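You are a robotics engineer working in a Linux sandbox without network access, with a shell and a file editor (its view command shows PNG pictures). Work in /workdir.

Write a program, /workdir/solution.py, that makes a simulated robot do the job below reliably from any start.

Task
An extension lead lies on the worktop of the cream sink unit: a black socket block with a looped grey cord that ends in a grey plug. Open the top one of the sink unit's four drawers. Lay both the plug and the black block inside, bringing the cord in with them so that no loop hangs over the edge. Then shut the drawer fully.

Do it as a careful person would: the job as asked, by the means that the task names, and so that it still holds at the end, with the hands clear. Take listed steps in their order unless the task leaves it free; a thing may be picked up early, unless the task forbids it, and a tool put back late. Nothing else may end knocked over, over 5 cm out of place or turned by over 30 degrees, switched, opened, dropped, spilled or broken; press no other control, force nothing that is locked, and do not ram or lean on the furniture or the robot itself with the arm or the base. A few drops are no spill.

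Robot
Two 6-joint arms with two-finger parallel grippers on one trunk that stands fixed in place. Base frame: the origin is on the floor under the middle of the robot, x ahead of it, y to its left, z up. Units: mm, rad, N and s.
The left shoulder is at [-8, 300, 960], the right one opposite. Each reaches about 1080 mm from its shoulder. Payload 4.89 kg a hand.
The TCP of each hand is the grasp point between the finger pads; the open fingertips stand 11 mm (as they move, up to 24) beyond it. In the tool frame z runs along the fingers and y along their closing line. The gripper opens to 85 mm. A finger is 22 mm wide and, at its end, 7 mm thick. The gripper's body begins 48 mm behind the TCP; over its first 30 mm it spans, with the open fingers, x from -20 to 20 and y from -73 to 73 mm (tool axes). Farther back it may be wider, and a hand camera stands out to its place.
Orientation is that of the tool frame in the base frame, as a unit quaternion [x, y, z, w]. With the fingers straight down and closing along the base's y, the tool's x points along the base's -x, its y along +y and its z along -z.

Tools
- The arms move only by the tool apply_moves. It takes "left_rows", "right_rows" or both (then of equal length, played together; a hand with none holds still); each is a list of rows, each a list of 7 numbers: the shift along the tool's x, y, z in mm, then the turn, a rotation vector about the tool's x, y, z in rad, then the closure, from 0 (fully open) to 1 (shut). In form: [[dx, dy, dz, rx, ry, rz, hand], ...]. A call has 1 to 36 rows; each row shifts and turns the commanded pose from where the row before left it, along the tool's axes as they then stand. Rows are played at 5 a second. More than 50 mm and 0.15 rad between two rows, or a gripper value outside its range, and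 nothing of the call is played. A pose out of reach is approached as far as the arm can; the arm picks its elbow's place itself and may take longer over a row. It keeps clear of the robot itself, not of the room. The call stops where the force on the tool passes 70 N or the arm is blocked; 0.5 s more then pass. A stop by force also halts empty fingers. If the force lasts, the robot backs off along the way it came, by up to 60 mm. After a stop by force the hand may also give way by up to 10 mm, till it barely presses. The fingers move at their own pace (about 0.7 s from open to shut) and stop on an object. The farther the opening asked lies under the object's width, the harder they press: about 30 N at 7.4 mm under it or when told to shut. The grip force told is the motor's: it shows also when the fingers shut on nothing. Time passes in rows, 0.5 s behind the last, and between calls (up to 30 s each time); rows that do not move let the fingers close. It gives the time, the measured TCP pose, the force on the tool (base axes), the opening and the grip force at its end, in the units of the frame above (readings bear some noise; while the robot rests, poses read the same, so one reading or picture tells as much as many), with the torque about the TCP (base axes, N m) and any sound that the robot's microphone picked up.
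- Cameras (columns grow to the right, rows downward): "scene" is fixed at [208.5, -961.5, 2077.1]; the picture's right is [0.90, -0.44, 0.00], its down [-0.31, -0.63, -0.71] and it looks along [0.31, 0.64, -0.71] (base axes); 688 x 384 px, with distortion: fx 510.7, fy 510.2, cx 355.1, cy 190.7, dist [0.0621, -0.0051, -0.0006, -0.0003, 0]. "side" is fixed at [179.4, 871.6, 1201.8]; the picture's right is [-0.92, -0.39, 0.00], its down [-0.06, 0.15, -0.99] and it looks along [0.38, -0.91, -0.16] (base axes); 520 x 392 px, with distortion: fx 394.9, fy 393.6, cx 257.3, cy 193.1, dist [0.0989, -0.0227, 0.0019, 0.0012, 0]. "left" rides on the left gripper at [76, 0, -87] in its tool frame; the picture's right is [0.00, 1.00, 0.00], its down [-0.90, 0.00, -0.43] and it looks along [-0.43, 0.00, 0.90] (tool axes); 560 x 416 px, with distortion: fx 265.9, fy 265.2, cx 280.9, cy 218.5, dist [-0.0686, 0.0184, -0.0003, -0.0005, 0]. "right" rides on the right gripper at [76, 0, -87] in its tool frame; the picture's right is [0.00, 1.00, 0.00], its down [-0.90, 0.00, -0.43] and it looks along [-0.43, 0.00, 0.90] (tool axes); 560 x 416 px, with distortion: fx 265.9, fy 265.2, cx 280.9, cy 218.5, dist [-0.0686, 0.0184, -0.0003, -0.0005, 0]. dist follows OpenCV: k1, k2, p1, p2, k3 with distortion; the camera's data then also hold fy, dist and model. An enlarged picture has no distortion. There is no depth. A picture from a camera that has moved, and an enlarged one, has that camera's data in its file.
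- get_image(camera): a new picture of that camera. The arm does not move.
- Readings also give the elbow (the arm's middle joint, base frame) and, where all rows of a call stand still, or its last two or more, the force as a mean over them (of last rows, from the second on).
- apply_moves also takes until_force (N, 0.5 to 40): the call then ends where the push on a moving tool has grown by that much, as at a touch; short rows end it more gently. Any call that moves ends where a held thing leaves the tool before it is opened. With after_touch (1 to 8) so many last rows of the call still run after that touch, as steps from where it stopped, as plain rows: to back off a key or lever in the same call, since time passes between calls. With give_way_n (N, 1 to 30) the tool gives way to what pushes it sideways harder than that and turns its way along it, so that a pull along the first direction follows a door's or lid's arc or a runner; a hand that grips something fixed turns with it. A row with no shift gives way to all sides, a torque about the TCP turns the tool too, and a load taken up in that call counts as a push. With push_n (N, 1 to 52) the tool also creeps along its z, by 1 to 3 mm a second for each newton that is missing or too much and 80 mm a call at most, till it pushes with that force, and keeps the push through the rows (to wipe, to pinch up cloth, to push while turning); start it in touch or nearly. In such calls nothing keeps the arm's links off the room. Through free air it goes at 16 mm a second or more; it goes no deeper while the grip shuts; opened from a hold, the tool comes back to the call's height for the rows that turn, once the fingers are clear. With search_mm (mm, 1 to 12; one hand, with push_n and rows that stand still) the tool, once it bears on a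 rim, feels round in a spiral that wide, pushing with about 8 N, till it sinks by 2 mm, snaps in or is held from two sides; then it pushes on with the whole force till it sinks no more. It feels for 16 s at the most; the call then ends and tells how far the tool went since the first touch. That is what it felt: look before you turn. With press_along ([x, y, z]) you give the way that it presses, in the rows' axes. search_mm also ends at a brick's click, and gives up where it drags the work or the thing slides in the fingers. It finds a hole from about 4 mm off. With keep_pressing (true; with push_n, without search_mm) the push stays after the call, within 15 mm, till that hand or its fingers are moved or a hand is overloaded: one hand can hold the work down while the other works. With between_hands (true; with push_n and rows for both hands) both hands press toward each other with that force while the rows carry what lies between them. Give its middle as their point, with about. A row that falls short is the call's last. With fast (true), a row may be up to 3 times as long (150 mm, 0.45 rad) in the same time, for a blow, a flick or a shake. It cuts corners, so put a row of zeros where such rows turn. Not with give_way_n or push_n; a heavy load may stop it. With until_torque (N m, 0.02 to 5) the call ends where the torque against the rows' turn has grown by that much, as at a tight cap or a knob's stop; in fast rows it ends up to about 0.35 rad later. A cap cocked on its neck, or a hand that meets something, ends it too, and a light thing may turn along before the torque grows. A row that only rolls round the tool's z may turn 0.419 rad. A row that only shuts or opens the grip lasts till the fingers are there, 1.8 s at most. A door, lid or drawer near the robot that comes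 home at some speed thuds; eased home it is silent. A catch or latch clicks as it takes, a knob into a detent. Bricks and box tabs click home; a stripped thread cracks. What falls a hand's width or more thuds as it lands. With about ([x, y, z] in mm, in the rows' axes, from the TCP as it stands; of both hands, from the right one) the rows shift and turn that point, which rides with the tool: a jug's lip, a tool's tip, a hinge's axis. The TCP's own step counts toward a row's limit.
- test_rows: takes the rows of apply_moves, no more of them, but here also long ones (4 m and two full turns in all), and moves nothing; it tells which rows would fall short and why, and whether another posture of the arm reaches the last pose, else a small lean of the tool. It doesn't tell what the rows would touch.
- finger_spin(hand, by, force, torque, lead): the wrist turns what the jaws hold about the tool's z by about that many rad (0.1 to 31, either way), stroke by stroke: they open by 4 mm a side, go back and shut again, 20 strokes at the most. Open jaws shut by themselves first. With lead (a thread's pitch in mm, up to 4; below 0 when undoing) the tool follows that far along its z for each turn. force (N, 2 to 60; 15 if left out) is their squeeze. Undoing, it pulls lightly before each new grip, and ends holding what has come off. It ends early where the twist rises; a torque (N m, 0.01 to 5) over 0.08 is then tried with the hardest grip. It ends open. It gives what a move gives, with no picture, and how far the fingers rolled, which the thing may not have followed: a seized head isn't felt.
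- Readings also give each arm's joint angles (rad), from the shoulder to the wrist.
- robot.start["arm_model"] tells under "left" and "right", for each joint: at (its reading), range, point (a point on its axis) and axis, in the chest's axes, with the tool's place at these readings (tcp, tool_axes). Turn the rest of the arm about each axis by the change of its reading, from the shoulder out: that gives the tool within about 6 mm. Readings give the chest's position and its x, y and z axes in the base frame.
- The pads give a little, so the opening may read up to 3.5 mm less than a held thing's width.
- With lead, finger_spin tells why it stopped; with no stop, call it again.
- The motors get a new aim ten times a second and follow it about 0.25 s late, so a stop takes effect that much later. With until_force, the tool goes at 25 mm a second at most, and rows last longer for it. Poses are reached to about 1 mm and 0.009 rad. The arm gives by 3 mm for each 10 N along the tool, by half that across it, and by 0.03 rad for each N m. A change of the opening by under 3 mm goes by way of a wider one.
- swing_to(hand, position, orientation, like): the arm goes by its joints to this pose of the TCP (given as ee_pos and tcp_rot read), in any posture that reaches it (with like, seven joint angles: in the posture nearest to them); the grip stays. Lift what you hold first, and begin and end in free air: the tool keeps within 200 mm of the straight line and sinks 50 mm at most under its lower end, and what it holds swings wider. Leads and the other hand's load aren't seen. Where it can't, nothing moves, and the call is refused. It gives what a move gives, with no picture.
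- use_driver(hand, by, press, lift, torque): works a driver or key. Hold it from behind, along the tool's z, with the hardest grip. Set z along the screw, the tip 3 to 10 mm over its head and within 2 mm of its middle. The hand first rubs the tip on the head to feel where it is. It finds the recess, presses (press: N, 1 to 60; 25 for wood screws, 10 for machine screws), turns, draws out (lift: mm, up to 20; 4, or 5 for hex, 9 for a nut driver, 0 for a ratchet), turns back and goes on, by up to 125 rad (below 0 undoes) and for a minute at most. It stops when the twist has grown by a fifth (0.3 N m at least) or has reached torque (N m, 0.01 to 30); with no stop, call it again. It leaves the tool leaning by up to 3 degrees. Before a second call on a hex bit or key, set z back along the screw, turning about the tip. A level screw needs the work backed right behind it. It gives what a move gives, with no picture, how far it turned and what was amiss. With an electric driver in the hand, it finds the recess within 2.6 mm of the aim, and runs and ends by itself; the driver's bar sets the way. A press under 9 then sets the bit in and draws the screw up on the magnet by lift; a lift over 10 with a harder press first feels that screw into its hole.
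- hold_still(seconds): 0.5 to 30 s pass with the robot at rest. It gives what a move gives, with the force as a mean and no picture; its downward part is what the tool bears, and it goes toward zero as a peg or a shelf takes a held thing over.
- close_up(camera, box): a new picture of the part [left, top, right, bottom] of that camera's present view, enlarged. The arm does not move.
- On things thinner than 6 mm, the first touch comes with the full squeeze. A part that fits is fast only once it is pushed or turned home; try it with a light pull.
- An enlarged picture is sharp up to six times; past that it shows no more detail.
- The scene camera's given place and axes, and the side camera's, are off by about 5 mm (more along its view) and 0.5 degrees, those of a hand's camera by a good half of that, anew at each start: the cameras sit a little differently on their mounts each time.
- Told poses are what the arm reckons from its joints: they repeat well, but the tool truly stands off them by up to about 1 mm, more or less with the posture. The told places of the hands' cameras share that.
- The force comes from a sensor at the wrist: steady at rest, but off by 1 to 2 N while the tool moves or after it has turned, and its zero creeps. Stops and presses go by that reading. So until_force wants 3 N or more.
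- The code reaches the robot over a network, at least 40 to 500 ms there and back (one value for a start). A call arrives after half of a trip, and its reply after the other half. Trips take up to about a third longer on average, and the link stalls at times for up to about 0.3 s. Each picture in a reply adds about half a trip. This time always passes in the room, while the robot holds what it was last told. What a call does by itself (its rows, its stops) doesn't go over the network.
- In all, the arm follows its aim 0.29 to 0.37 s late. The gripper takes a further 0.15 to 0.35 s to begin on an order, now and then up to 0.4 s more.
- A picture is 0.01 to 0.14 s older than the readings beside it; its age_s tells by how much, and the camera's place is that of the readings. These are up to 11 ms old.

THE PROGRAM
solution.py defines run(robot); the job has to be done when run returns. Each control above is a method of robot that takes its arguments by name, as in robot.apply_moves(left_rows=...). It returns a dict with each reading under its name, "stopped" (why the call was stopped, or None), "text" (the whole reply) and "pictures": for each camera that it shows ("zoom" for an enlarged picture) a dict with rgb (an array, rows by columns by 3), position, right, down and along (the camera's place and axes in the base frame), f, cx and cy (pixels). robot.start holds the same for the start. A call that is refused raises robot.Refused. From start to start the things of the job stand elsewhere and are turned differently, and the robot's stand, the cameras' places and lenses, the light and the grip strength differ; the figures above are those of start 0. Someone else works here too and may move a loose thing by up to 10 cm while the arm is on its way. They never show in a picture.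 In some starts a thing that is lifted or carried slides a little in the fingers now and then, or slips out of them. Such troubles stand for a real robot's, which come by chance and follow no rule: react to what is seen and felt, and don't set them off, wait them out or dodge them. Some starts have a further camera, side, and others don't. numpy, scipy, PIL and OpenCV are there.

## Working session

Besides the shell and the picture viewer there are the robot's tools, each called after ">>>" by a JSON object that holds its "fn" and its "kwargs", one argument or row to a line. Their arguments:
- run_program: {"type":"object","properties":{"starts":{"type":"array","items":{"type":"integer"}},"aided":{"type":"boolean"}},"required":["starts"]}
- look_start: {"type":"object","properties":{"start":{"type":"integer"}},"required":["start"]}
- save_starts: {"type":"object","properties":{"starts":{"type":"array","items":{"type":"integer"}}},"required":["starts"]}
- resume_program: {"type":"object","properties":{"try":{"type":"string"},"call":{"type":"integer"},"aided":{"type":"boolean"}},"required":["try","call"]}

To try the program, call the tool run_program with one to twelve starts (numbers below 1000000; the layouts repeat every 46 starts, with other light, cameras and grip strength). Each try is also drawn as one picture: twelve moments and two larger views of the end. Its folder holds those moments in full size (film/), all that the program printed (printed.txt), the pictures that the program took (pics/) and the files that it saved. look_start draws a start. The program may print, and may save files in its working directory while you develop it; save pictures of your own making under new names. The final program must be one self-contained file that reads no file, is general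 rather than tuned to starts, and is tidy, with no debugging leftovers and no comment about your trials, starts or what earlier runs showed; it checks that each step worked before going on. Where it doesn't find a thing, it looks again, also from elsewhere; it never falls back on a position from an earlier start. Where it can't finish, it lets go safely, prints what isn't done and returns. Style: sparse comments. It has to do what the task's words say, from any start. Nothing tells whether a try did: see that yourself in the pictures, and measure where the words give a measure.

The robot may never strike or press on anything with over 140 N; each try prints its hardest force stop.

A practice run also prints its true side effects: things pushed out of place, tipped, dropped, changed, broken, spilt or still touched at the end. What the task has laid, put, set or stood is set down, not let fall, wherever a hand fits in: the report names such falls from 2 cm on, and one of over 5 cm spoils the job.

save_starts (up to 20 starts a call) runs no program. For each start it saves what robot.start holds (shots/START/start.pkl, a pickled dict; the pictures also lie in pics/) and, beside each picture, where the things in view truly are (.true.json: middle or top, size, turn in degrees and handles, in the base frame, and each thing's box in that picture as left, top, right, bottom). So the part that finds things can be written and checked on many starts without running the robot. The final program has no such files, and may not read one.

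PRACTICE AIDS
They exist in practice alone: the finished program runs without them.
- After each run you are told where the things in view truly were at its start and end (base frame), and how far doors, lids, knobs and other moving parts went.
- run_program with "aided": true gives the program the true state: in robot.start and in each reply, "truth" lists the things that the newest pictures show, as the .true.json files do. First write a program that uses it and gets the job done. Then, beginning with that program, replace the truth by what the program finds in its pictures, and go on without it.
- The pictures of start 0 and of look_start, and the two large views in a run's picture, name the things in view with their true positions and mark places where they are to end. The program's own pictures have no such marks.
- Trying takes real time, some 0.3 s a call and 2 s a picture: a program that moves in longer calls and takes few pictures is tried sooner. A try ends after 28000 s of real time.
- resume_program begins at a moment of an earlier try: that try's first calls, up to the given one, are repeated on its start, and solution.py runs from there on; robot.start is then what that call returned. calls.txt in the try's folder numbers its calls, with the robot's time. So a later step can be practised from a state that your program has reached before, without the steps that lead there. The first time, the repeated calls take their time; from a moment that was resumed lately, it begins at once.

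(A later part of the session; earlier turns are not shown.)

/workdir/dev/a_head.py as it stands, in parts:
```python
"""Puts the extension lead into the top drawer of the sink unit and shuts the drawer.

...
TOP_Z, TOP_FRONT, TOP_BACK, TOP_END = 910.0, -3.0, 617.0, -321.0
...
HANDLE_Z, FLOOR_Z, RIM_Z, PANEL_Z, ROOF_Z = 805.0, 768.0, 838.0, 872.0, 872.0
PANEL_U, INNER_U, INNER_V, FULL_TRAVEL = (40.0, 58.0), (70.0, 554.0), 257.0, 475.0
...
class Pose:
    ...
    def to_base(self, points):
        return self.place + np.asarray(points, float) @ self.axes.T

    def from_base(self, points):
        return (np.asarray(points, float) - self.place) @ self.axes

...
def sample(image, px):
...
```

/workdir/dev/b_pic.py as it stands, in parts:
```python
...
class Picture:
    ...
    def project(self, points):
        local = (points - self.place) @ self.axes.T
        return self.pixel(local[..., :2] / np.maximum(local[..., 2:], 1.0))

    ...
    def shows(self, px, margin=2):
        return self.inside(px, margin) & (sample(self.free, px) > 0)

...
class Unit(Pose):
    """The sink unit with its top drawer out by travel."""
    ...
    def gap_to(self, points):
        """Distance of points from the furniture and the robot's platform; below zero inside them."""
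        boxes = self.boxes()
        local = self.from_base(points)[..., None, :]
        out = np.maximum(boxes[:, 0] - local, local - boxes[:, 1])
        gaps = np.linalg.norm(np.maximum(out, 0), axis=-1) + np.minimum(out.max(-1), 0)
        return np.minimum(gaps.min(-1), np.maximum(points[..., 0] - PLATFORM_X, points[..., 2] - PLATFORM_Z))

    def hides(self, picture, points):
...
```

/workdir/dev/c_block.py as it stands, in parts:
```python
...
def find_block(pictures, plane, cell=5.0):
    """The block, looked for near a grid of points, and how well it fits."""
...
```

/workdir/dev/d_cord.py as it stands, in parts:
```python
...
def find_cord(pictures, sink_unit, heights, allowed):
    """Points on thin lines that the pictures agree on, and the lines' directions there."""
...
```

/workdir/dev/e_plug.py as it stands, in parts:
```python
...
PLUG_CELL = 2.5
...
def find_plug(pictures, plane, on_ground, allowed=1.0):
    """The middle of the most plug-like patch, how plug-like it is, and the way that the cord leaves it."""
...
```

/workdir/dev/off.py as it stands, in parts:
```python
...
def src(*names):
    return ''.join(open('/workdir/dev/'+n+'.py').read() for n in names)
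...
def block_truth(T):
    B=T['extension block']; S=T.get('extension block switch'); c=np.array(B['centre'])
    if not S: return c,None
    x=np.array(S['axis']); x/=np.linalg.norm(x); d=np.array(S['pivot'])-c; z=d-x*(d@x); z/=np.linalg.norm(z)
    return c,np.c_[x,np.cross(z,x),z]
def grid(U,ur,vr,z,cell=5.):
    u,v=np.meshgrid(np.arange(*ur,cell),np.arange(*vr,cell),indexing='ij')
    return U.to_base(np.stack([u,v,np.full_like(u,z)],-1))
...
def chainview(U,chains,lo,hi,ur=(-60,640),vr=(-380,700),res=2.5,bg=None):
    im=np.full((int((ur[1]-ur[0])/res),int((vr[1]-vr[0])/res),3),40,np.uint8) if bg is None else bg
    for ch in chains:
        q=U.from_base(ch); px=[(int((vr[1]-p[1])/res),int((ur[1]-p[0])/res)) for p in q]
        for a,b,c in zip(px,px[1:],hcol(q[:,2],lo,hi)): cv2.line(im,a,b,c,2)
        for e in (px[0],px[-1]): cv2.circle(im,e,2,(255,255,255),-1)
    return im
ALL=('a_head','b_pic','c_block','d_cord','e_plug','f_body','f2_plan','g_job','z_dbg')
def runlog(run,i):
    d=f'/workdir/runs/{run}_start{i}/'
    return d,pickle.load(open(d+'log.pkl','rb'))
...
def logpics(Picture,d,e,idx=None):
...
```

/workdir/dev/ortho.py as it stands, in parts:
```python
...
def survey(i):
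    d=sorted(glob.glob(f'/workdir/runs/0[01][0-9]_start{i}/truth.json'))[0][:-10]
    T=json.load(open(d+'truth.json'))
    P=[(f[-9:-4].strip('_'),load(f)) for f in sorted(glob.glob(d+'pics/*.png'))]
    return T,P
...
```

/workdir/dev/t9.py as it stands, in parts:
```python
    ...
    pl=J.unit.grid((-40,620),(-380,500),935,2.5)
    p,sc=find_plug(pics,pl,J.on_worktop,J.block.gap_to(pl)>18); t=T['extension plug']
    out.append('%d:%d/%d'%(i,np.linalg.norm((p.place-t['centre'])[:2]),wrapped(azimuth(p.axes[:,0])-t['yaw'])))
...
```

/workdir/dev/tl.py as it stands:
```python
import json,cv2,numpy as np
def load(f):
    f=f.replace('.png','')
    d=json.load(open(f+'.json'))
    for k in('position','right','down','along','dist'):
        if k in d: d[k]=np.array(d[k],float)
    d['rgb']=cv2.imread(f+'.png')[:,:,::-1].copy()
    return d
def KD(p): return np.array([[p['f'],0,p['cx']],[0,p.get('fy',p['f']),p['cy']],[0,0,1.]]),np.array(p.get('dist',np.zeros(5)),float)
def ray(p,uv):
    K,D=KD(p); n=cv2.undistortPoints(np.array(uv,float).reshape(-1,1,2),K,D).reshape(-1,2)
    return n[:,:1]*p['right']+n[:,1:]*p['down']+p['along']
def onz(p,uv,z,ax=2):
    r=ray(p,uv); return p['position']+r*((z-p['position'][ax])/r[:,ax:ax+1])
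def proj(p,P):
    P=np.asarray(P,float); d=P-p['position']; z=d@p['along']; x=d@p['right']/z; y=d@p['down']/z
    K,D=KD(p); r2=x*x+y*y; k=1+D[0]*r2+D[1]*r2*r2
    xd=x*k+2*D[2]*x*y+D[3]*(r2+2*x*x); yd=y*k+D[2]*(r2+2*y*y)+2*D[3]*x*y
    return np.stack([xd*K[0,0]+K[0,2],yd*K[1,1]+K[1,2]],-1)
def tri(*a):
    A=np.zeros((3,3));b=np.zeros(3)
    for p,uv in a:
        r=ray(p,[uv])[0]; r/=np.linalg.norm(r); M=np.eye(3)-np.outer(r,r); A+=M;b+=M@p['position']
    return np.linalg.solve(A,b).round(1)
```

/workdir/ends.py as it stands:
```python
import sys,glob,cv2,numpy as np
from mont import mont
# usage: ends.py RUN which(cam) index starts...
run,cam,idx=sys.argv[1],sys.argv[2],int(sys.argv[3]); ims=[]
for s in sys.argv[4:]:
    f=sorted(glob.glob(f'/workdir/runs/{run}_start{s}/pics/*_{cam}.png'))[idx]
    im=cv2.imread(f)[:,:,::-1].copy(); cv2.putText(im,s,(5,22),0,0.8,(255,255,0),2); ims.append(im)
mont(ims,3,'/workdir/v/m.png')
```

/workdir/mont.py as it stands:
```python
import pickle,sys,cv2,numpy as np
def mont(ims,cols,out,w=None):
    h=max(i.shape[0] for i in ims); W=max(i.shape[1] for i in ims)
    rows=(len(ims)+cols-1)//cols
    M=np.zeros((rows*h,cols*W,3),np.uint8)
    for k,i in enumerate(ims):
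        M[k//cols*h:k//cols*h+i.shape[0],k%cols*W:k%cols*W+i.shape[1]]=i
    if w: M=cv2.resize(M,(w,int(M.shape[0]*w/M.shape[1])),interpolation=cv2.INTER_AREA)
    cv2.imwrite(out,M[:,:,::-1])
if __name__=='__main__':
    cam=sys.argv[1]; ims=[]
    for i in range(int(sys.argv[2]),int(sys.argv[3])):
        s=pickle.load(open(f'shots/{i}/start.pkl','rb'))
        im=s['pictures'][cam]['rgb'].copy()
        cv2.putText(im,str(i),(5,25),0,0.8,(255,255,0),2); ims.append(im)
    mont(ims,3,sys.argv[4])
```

```bash
cd /workdir/dev; cat > t14.py <<'EOF'
from off import *
exec(src(*ALL[:-1]))
def note(*a,**k): pass
np.set_printoptions(precision=0,suppress=True,linewidth=200)
run=sys.argv[1]; ims=[]
for i in map(int,sys.argv[2:]):
    d,L=runlog(run,i); e=[e for e in L if e['what']=='laid'][-1]
    P=logpics(Picture,d,e); U=Unit(*e['unit'][0],e['unit'][1]); T={t['name']:t for t in e['truth']}
    t0=time.time()
    block,fit=find_block(P,U.grid((U.front,40),(-INNER_V,INNER_V),FLOOR_Z+23,5.))
    def ground(p,pts):
        l=U.from_base(p.place+(pts-p.place)*(FLOOR_Z-p.place[2])/(pts[...,2:]-p.place[2]))
        return (l[...,0]>U.front-25)&(np.abs(l[...,1])<INNER_V+25)&~U.hides(p,pts)
    plane=U.grid((U.front-10,60),(-INNER_V-10,INNER_V+10),FLOOR_Z+25,PLUG_CELL)
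    plug,score=find_plug(P,plane,ground,block.gap_to(plane)>18)
    def allowed(points):
        l=U.from_base(points)
        return (l[:,0]>U.front-60)&(l[:,0]<150)&(np.abs(l[:,1])<INNER_V+90)&(block.gap_to(points)>0)&(U.gap_to(points)>0)
    t1=time.time()
    chains=find_cord(P,U,np.arange(FLOOR_Z,TOP_Z+60,3.),allowed)
    pts=np.vstack(chains)
    print(i,'fit %.2f'%fit,block.place-T['extension block']['centre'],'plug %.2f'%score,plug.place-T['extension plug']['centre'] if 'extension plug' in T else None,'len',len(pts)*8,'top',pts[:,2].max().round(),T['extension lead']['top_z'],'t %.1f %.1f'%(t1-t0,time.time()-t1))
    ur,vr=(-460,120),(-340,340)
    uu,vv=np.meshgrid(np.arange(ur[1],ur[0],-1.5),np.arange(vr[1],vr[0],-1.5),indexing='ij')
    bg=sample(P[2].rgb,P[2].project(U.to_base(np.stack([uu,vv,uu*0+FLOOR_Z+4],-1)))).copy()
    im=chainview(U,chains,770,900,ur,vr,1.5,bg); cv2.putText(im,str(i),(5,22),0,0.8,(255,255,0),2); ims.append(im)
mont(ims,4,'/workdir/v/m.png')
EOF
python3 t14.py 011 0 1 2 3 7 12 13 25 32 39 42
```

```text
0 fit 0.57 [-0. -0. -0.] plug 0.86 [0. 2. 5.] len 1168 top 912.0 836.0 t 1.0 5.7
1 fit 0.64 [-1.  1. -1.] plug 0.72 [-403.  128. -136.] len 1408 top 970.0 923.0 t 0.9 4.8
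2 fit 0.65 [-0. -0. -1.] plug 0.91 [ 1. -6.  6.] len 1264 top 970.0 815.0 t 0.9 6.0
3 fit 0.62 [-2. -1.  1.] plug 0.67 [-246.  308.    5.] len 1176 top 874.0 847.0 t 0.8 6.3
7 fit 0.58 [-0. -0.  1.] plug 0.73 [250. 352.   4.] len 1104 top 861.0 793.0 t 0.9 5.8
12 fit 0.62 [-0. -1.  0.] plug 0.90 [ 2. -3.  5.] len 1240 top 877.0 795.0 t 0.9 5.9
13 fit 0.64 [ 2. -1. -0.] plug 0.83 [ 0. -1.  3.] len 1568 top 906.0 794.0 t 1.2 6.1
25 fit 0.64 [ 1. -2. -0.] plug 0.85 [ 2. -4.  5.] len 1480 top 962.0 798.0 t 0.9 6.2
32 fit 0.65 [-0. -0.  1.] plug 0.73 [269. 246.   8.] len 1128 top 971.0 788.0 t 0.9 5.4
39 fit 0.70 [ 0. -0. -0.] plug 0.67 [-53. 517.   7.] len 1384 top 955.0 792.0 t 0.6 4.8
42 fit 0.73 [ 0. -1.  1.] plug 0.79 [ 3. -2. 10.] len 1096 top 942.0 792.0 t 0.6 5.2
```

View /workdir/v/m.png

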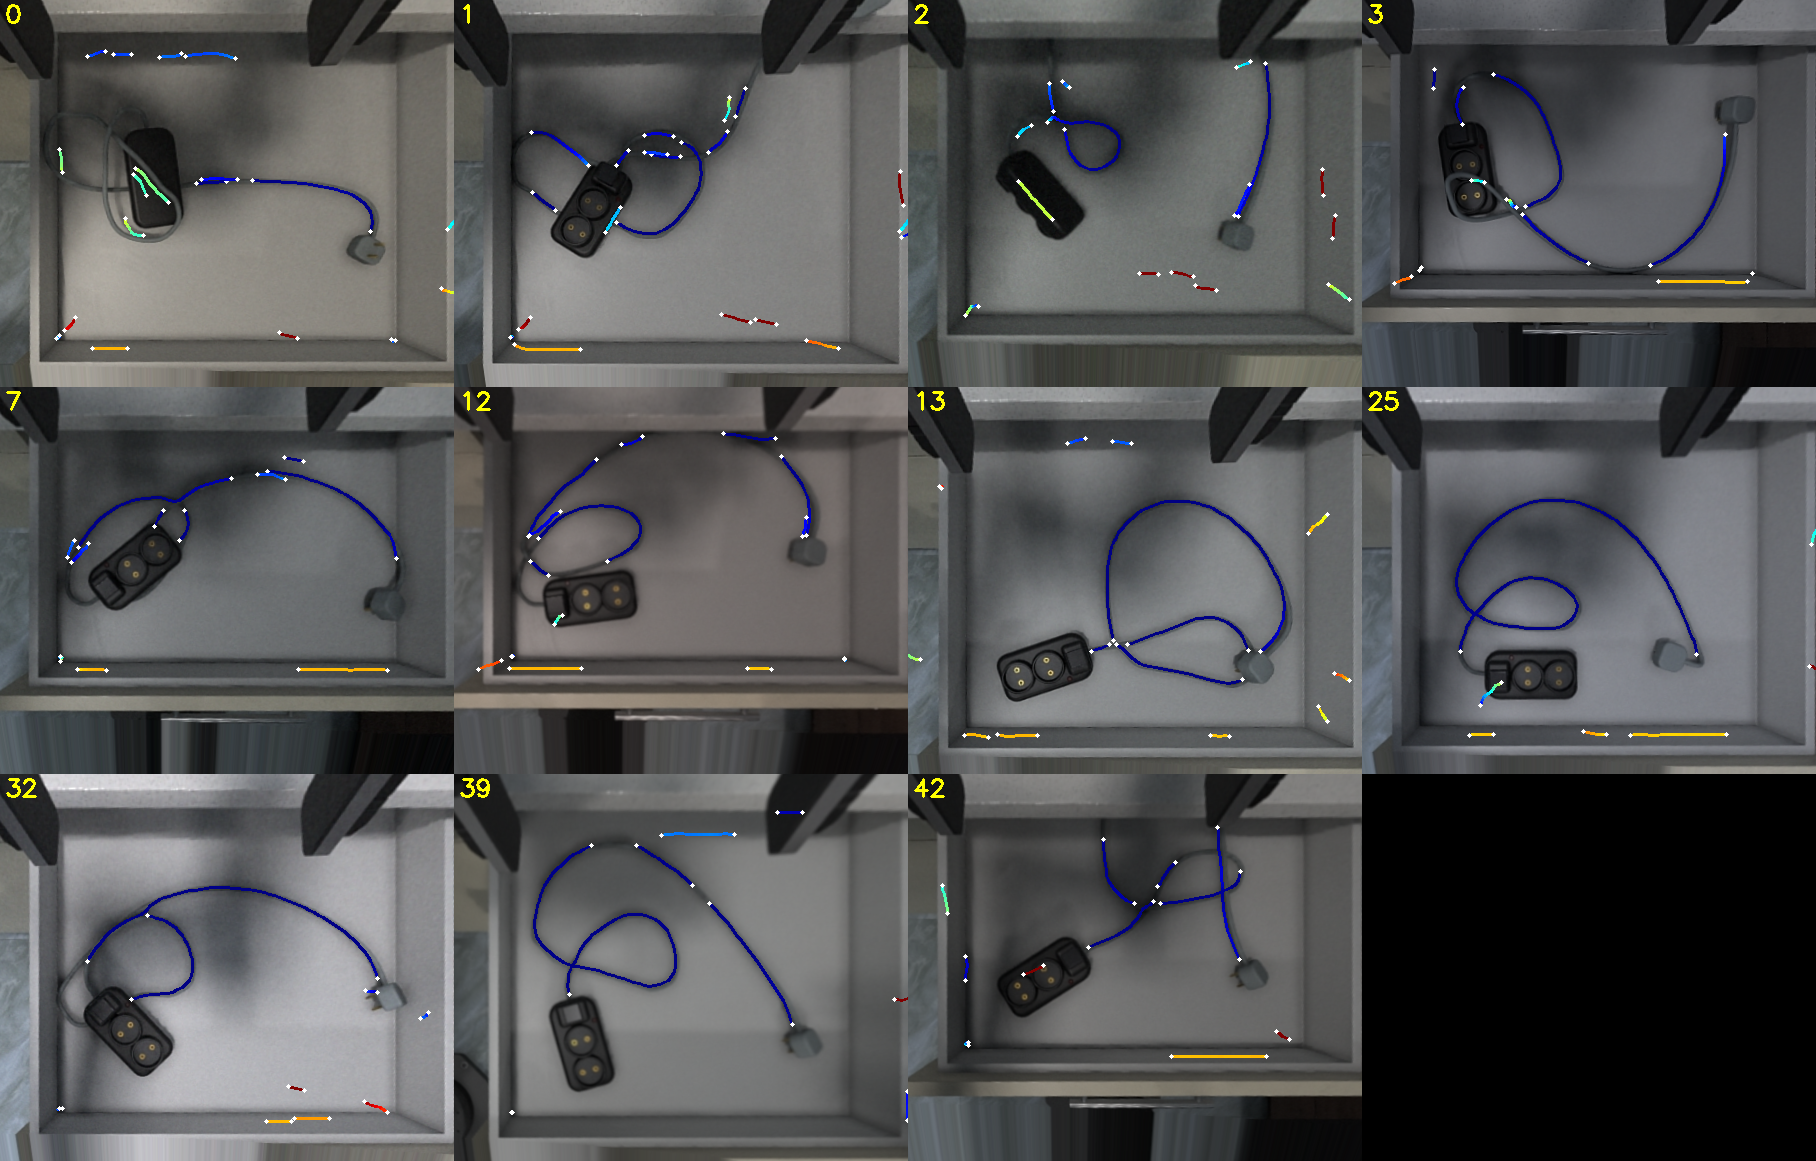

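```bash
cd /workdir/dev; cat > t15.py <<'EOF'
from off import *
exec(src(*ALL[:-1]))
run=sys.argv[1]; ims=[]
for i in map(int,sys.argv[2:]):
    d,L=runlog(run,i); e=[e for e in L if e['what']=='laid'][-1]
    P=logpics(Picture,d,e); U=Unit(*e['unit'][0],e['unit'][1]); T={t['name']:t for t in e['truth']}
    for p in P:
        c=p.project(np.array(T['extension block']['centre'],float))
        im=cv2.getRectSubPix(p.rgb,(170,170),tuple(map(float,c)))
        im=np.clip(im*(200/np.percentile(p.rgb,90)),0,255).astype(np.uint8)
        ims.append(cv2.resize(im,None,fx=2,fy=2,interpolation=cv2.INTER_CUBIC))
mont(ims,6,'/workdir/v/m.png')
EOF
python3 t15.py 011 0 3 12
```

```text
(no output)
```

View /workdir/v/m.png

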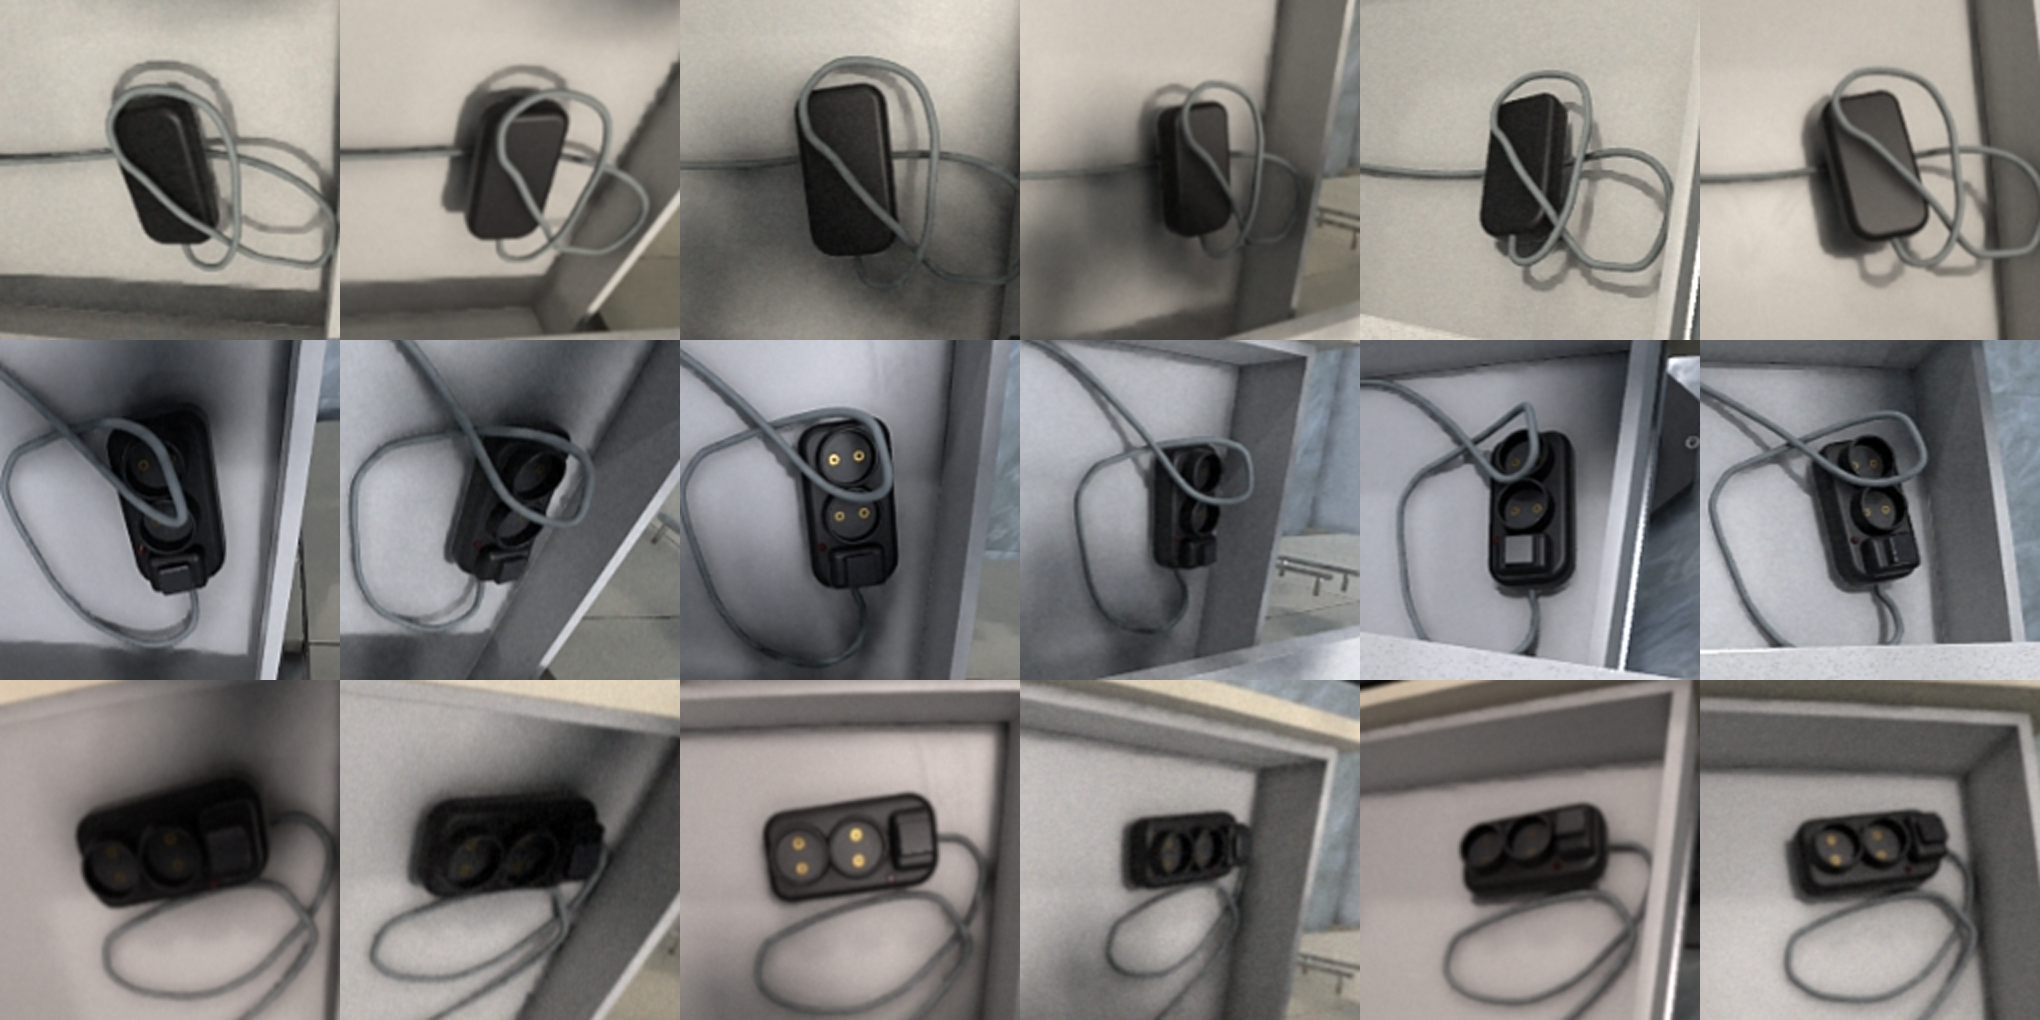

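```bash
cd /workdir/dev; cat > t16.py <<'EOF'
from off import *
exec(src(*ALL[:-1]))
run=sys.argv[1]; ims=[]
for i in map(int,sys.argv[2:]):
    d,L=runlog(run,i); e=[e for e in L if e['what']=='laid'][-1]
    P=logpics(Picture,d,e)
    for p in (P[0],P[3],P[4]):
        c=np.log(cv2.GaussianBlur(p.rgb.astype(np.float32),(0,0),1.2)+4)
        ch=(c[...,1]+c[...,2])/2-c[...,0]
        ch-=np.median(ch[p.grey>0.7])
        ims.append(np.repeat(np.clip(100+ch*1000,0,255).astype(np.uint8)[...,None],3,2))
mont(ims,3,'/workdir/v/m.png')
EOF
python3 t16.py 011 0 3 2 12
```

```text
(no output)
```

View /workdir/v/m.png

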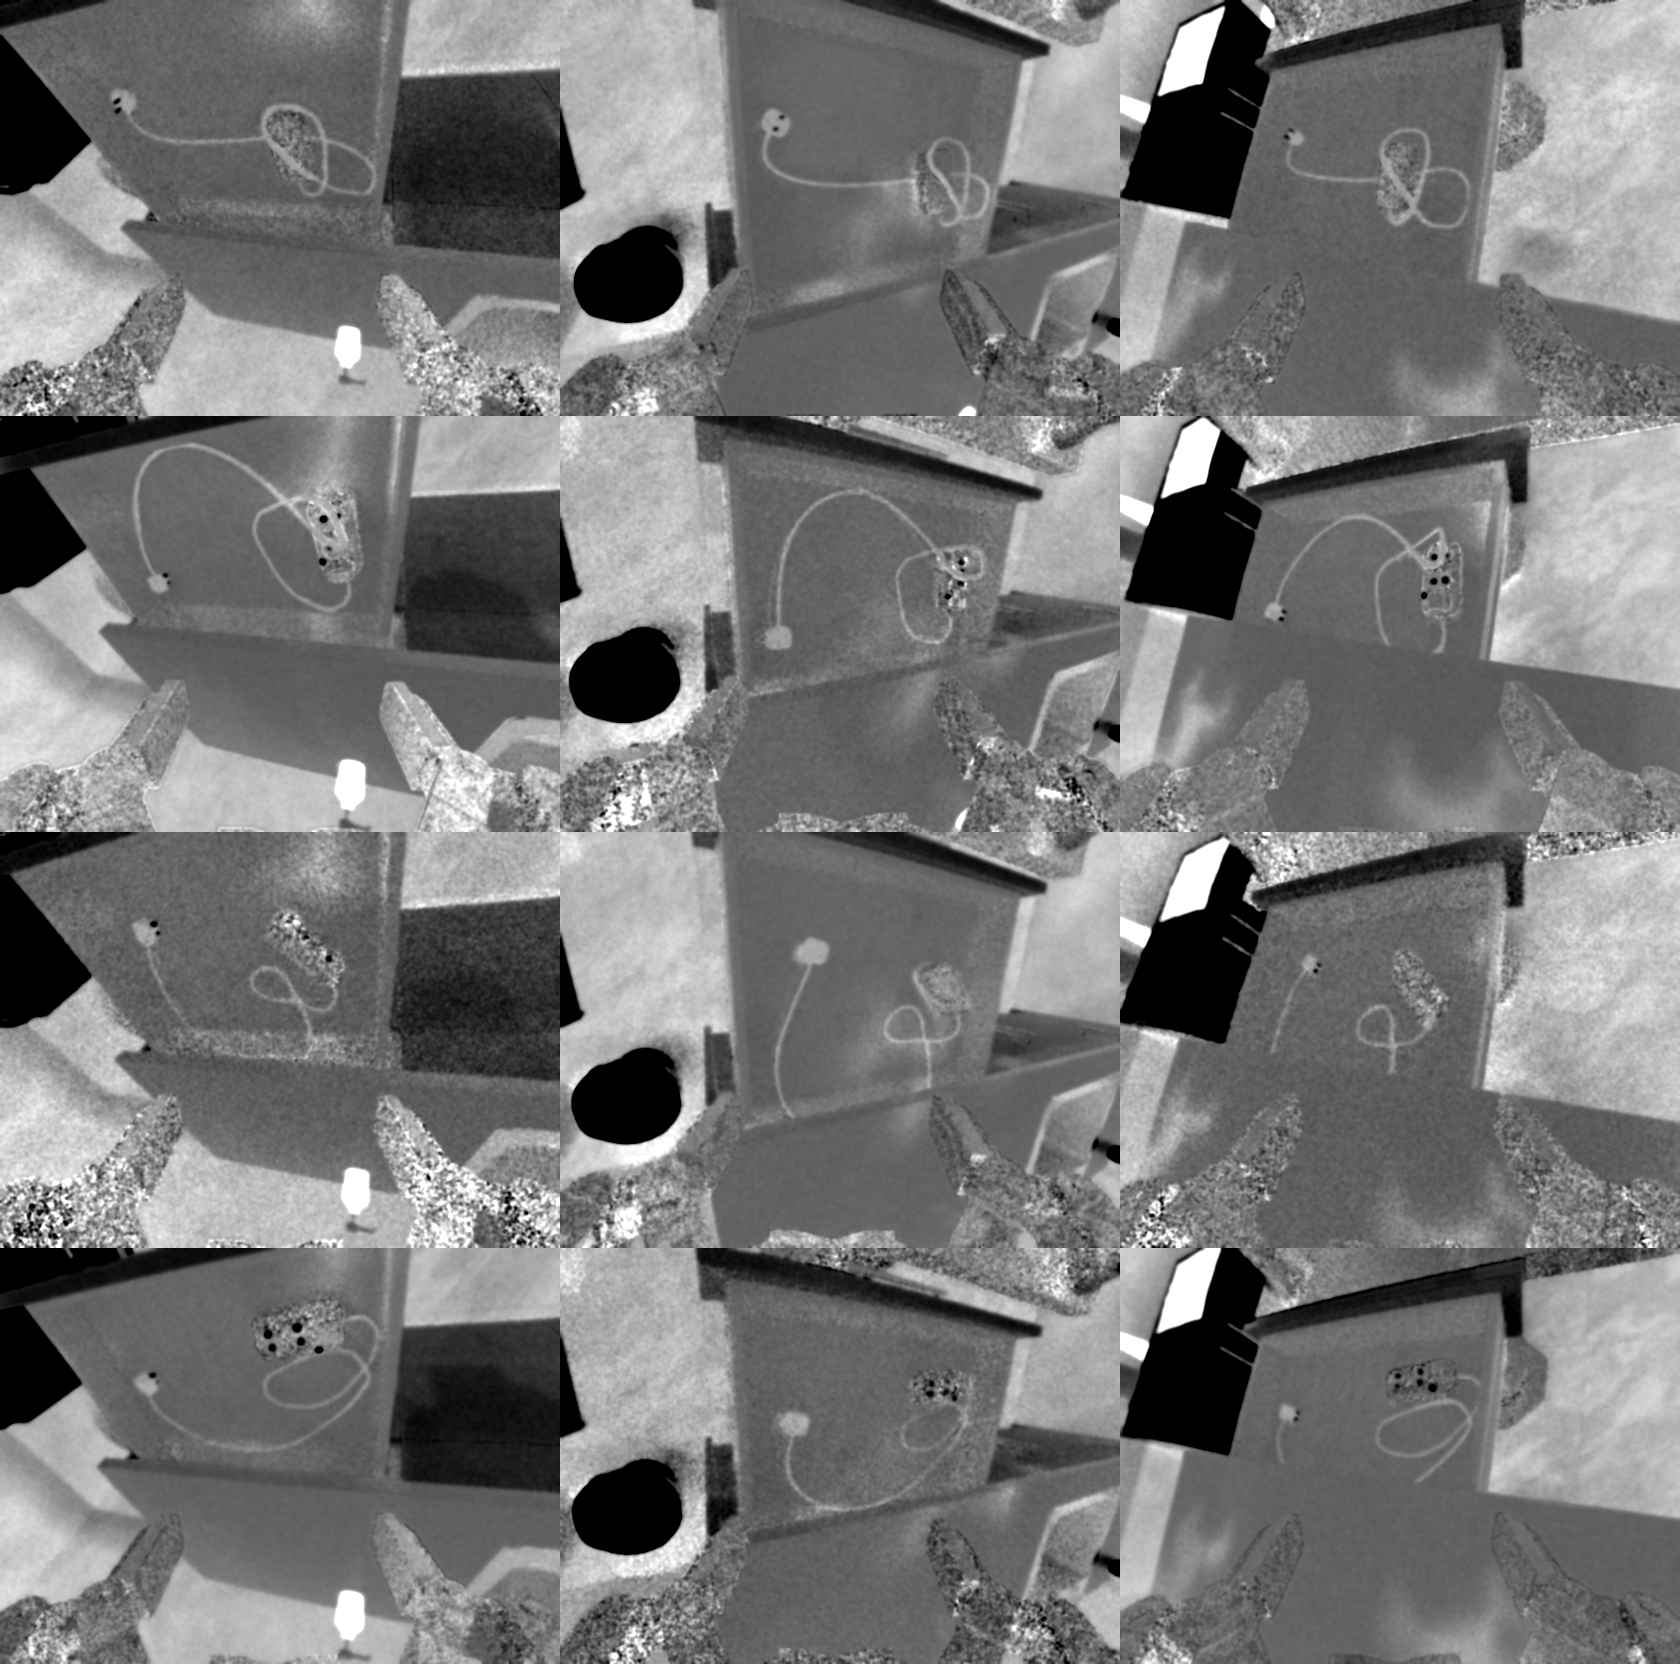

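```bash
cd /workdir/dev
cat > t17.py <<'EOF'
from off import *
exec(src(*ALL[:-1]))
np.set_printoptions(precision=3,suppress=True,linewidth=200)
for i in (0,2,3,7,12,13,25,32,39,42):
    d,L=runlog('011',i); e=[e for e in L if e['what']=='laid'][-1]
    P=logpics(Picture,d,e); U=Unit(*e['unit'][0],e['unit'][1]); T={t['name']:t for t in e['truth']}
    for p in P[2:4]:
        c=np.log(cv2.GaussianBlur(p.rgb.astype(np.float32),(0,0),1.5)+1)
        pl=sample(c,p.project(np.array([T['extension plug']['centre']],float)+[0,0,8]))[0]
        g=U.grid((U.front+30,-40),(-220,220),FLOOR_Z,5.).reshape(-1,3); px=p.project(g); v=sample(c,px)[p.shows(px)]
        m=v.mean(1); fl=np.median(v[m>np.percentile(m,60)],0)
        sh=np.median(v[(m<fl.mean()-0.35)&(m>fl.mean()-0.9)],0)
        wt=np.median(sample(c,p.project(U.grid((30,120),(-60,60),TOP_Z,5.).reshape(-1,3))),0)
        n=p.rgb.astype(np.float32)-cv2.GaussianBlur(p.rgb.astype(np.float32),(0,0),3)
        nn=sample(cv2.GaussianBlur((n[...,1]+n[...,2])/2-n[...,0],(0,0),1.0),px)[p.shows(px)]
        f=lambda a:(a-fl)-(a-fl)[0]
        print(i,p.hand,'floor',np.exp(fl).round(),'plug',(pl-fl)[0].round(2),f(pl)[1:],'shadow',(sh-fl)[0].round(2),f(sh)[1:],'top',f(wt)[1:],'noise',(np.median(np.abs(nn))*1.48).round(2))
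EOF
python3 t17.py
```

```text
0 left floor [148. 144. 136.] plug -0.57 [0.04  0.056] shadow -0.63 [0.012 0.016] top [ 0.    -0.003] noise 0.47
0 right floor [142. 137. 130.] plug -0.52 [0.045 0.057] shadow -0.66 [0.016 0.016] top [-0.002 -0.005] noise 0.26
2 left floor [114. 117. 115.] plug -0.46 [0.069 0.085] shadow -0.62 [0.023 0.031] top [ 0.    -0.001] noise 0.53
2 right floor [139. 139. 132.] plug -0.54 [0.065 0.081] shadow -0.66 [0.017 0.023] top [0.005 0.007] noise 0.27
3 left floor [103. 105. 110.] plug -0.46 [0.055 0.07 ] shadow -0.56 [0.019 0.029] top [0.008 0.011] noise 0.25
3 right floor [181. 184. 190.] plug -0.57 [0.053 0.074] shadow -0.54 [0.019 0.026] top [0.013 0.018] noise 0.58
7 left floor [112. 115. 117.] plug -0.53 [0.063 0.084] shadow -0.58 [0.009 0.009] top [0.011 0.011] noise 0.39
7 right floor [147. 150. 151.] plug -0.68 [0.061 0.074] shadow -0.65 [0.018 0.021] top [0.01  0.015] noise 0.23
12 left floor [118. 112. 110.] plug -0.47 [0.054 0.074] shadow -0.51 [0.018 0.017] top [0.006 0.008] noise 0.29
12 right floor [113. 110. 109.] plug -0.59 [0.056 0.083] shadow -0.53 [0.017 0.025] top [0.012 0.019] noise 0.41
13 left floor [131. 134. 135.] plug -0.35 [0.058 0.077] shadow -0.53 [0.013 0.019] top [-0.005 -0.015] noise 0.4
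13 right floor [125. 131. 134.] plug -0.45 [0.056 0.082] shadow -0.55 [0.022 0.035] top [-0.001 -0.003] noise 0.35
25 left floor [129. 132. 138.] plug -0.31 [0.056 0.08 ] shadow -0.58 [0.02  0.033] top [-0.005 -0.017] noise 0.32
25 right floor [155. 158. 165.] plug -0.35 [0.061 0.089] shadow -0.61 [0.027 0.046] top [ 0.003 -0.001] noise 0.51
32 left floor [177. 178. 182.] plug -0.34 [0.05  0.071] shadow -0.6 [0.018 0.037] top [-0.004 -0.011] noise 0.51
32 right floor [193. 194. 194.] plug -0.9 [0.054 0.061] shadow -0.62 [0.025 0.04 ] top [ 0.    -0.005] noise 0.41
39 left floor [134. 135. 134.] plug -0.43 [0.055 0.076] shadow -0.47 [0.014 0.021] top [ 0.001 -0.002] noise 0.21
39 right floor [162. 154. 149.] plug -0.51 [0.06  0.079] shadow -0.48 [0.012 0.019] top [-0.    -0.004] noise 0.39
42 left floor [110. 109. 108.] plug -0.35 [0.052 0.072] shadow -0.51 [0.01  0.017] top [0.013 0.021] noise 0.24
42 right floor [127. 132. 132.] plug -0.72 [0.067 0.093] shadow -0.56 [0.014 0.021] top [0.015 0.022] noise 0.21
```

```bash
cd /workdir/dev; cat t12.py; cat t8.py; python3 - <<'EOF'
import pickle
c=pickle.load(open('cal.pkl','rb')); print(type(c), list(c)[:3], c[0])
from ortho import survey
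T,P=survey(41); print(T.keys()); print(T['extension lead'], T.get('extension plug')); print([(n,p['rgb'].shape,p['position'].round()) for n,p in P])
EOF
```

```text
from off import *
exec(src(*ALL))
np.set_printoptions(precision=0,suppress=True,linewidth=200)
cal=pickle.load(open('cal.pkl','rb'))
if not os.path.exists('scenes2.pkl'):
    S={}; VERBOSE=False
    for i in range(46):
        T,P=survey(i); J=Job.__new__(Job); J.unit=Unit(*cal[i][0]); J.block=None
        pics=[Picture(p,n,cal[i][1][n]) for n,p in P[4:] if n in HANDS]
        J.pictures_from=lambda v:pics; J.calibrate=lambda p:1
        J.unit.travel=J.widest_travel(); J.survey()
        S[i]=(cal[i][0],J.unit.travel,J.block.place,J.block.axes,J.plug.place,J.plug.axes,J.chains,J.cord,J.others.data)
    pickle.dump(S,open('scenes2.pkl','wb')); VERBOSE=True
S=pickle.load(open('scenes2.pkl','rb')); ims=[]; VERBOSE=False
for i in range(46):
    J=Job.__new__(Job); s=S[i]; U=J.unit=Unit(*s[0],s[1]); J.block=Block(s[2],s[3]); J.plug=Pose(s[4],s[5]); J.chains,J.cord=s[6:8]; J.others=cKDTree(s[8])
    t=time.time()
    def d(g): return 'c%.1f tilt%2.0f w%d'%(g.cost,np.degrees(np.arccos(-g.pose.axes[2,2])),g.width)
    G={'left':J.best_grasps('left',block_grasps(J.block)),'right':J.best_grasps('right',plug_grasps(J.plug))}
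    plan=all(G.values()) and J.plan(G)
    im=np.full((330,250,3),40,np.uint8); px=lambda p:(int(130-U.from_base(p)[1]/3.5),int(180-U.from_base(p)[0]/3.5))
    cv2.rectangle(im,px(U.to_base((U.front,257,0))),px(U.to_base((U.front+484,-257,0))),(200,200,200)); cv2.line(im,px(U.to_base((0,500,0))),px(U.to_base((0,-320,0))),(100,100,255))
    for p in J.cord: cv2.circle(im,px(p),1,(120,120,120),-1)
    cv2.polylines(im,[np.array([px(p) for p in J.block.to_base(BLOCK_SHAPE[:24])])],True,(255,255,255)); cv2.circle(im,px(J.plug.place),5,(255,255,255))
    if plan:
        st=J.feed_in(plan[2],plan[3])
        for p in plan[3]: cv2.circle(im,px(p),1,(255,200,0),-1)
        for h in HANDS:
            q=plan[2][h]; cv2.line(im,px(q.to_base((0,40,0))),px(q.to_base((0,-40,0))),(0,255,0),2); cv2.line(im,px(q.place),px(q.to_base((82,0,-99))),(255,0,0),1)
        print(i,J.handle_hand(s[1])[0],'%.1f'%plan[0],d(plan[1]['left']),'|',d(plan[1]['right']),len(st),'z%d'%st[0]['left'].place[2],'%.1fs'%(time.time()-t))
    else: print(i,'NO PLAN',[len(g) for g in G.values()],'%.1fs'%(time.time()-t))
    cv2.putText(im,str(i),(5,20),0,0.6,(255,255,0),1); ims.append(im)
mont(ims,8,'/workdir/v/m.png')
from off import *
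import ortho
exec(src('a_head','b_pic','c_block','d_cord'))
cal=pickle.load(open('cal.pkl','rb'))
ims=[]
for i in map(int,sys.argv[1:]):
    T,P=survey(i); U=Unit(*cal[i][0])
    pics=[Picture(p,n,cal[i][1][n]) for n,p in P[4:] if n in HANDS]
    def allowed(p):
        q=U.from_base(p); return (q[:,0]>-40)&(q[:,0]<590)&(q[:,1]>-360)&(q[:,1]<560)
    t=time.time(); ch=find_cord(pics,np.arange(908,1060,3.),allowed)
    pl=grid(U,(-60,640),(-380,600),914,2.2)[::-1,::-1]
    bg=np.nan_to_num(np.nanmedian(carve(pics,pl,lambda p:p.grey,1),0)); bg=np.repeat(np.clip(bg*200,0,255).astype(np.uint8)[...,None],3,2).copy()
    tv=chainview(U,ch,905,1030,vr=(-380,600),res=2.2,bg=bg); cv2.putText(tv,'%d top%d L%d'%(i,T['extension lead']['top_z']-910,8*sum(len(c) for c in ch)),(5,25),0,0.7,(255,255,0),2)
    ims+=[tv]
mont(ims,5,'/workdir/v/m.png')
<class 'dict'> [0, 1, 2] (array([ 6.80675373e+02, -1.38388644e+02,  2.24847181e-02]), {'left': array([-2.28424784e-03, -5.05826766e-04,  3.02119211e-03,  1.00995889e-01,
       -3.47696723e+00,  5.35024054e+00]), 'right': array([ 4.85187981e-04,  3.15927995e-05, -2.38412778e-03, -2.41239930e+00,
       -2.51376669e+00,  3.15206636e+00])})
dict_keys(['top sink unit drawer', 'extension plug', 'extension block', 'soap pump', 'extension lead', 'soap dispenser'])
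{'name': 'extension lead', 'centre': [1016.0, 9.0, 925.0], 'corners': [[921.0, -364.0, 921.0], [1150.0, 132.0, 956.0], [1012.0, 195.0, 918.0], [921.0, -364.0, 921.0]], 'top_z': 956.0} {'name': 'extension plug', 'centre': [909.0, -377.0, 932.0], 'size': [36.0, 40.0, 41.0], 'yaw': 48.0, 'tilt': 177, 'foot_top_z': [910.0, 953.0]}
[('left', (416, 560, 3), array([ 381.,  128., 1276.])), ('right', (416, 560, 3), array([ 431., -238., 1310.])), ('scene', (384, 688, 3), array([ -53., 1225., 2154.])), ('side', (392, 520, 3), array([ 166.,  823., 1463.])), ('left', (416, 560, 3), array([ 432.,  232., 1405.])), ('right', (416, 560, 3), array([ 432., -230., 1405.])), ('left', (416, 560, 3), array([ 597.,  292., 1369.])), ('zoom', (414, 560, 3), array([ 597.,  292., 1369.])), ('right', (416, 560, 3), array([ 597., -129., 1368.])), ('zoom', (414, 560, 3), array([ 596., -129., 1368.])), ('left', (416, 560, 3), array([ 732.,  231., 1291.])), ('zoom', (414, 560, 3), array([ 732.,  231., 1291.])), ('right', (416, 560, 3), array([ 710.,  -90., 1286.])), ('zoom', (414, 560, 3), array([ 710.,  -90., 1286.]))]
```

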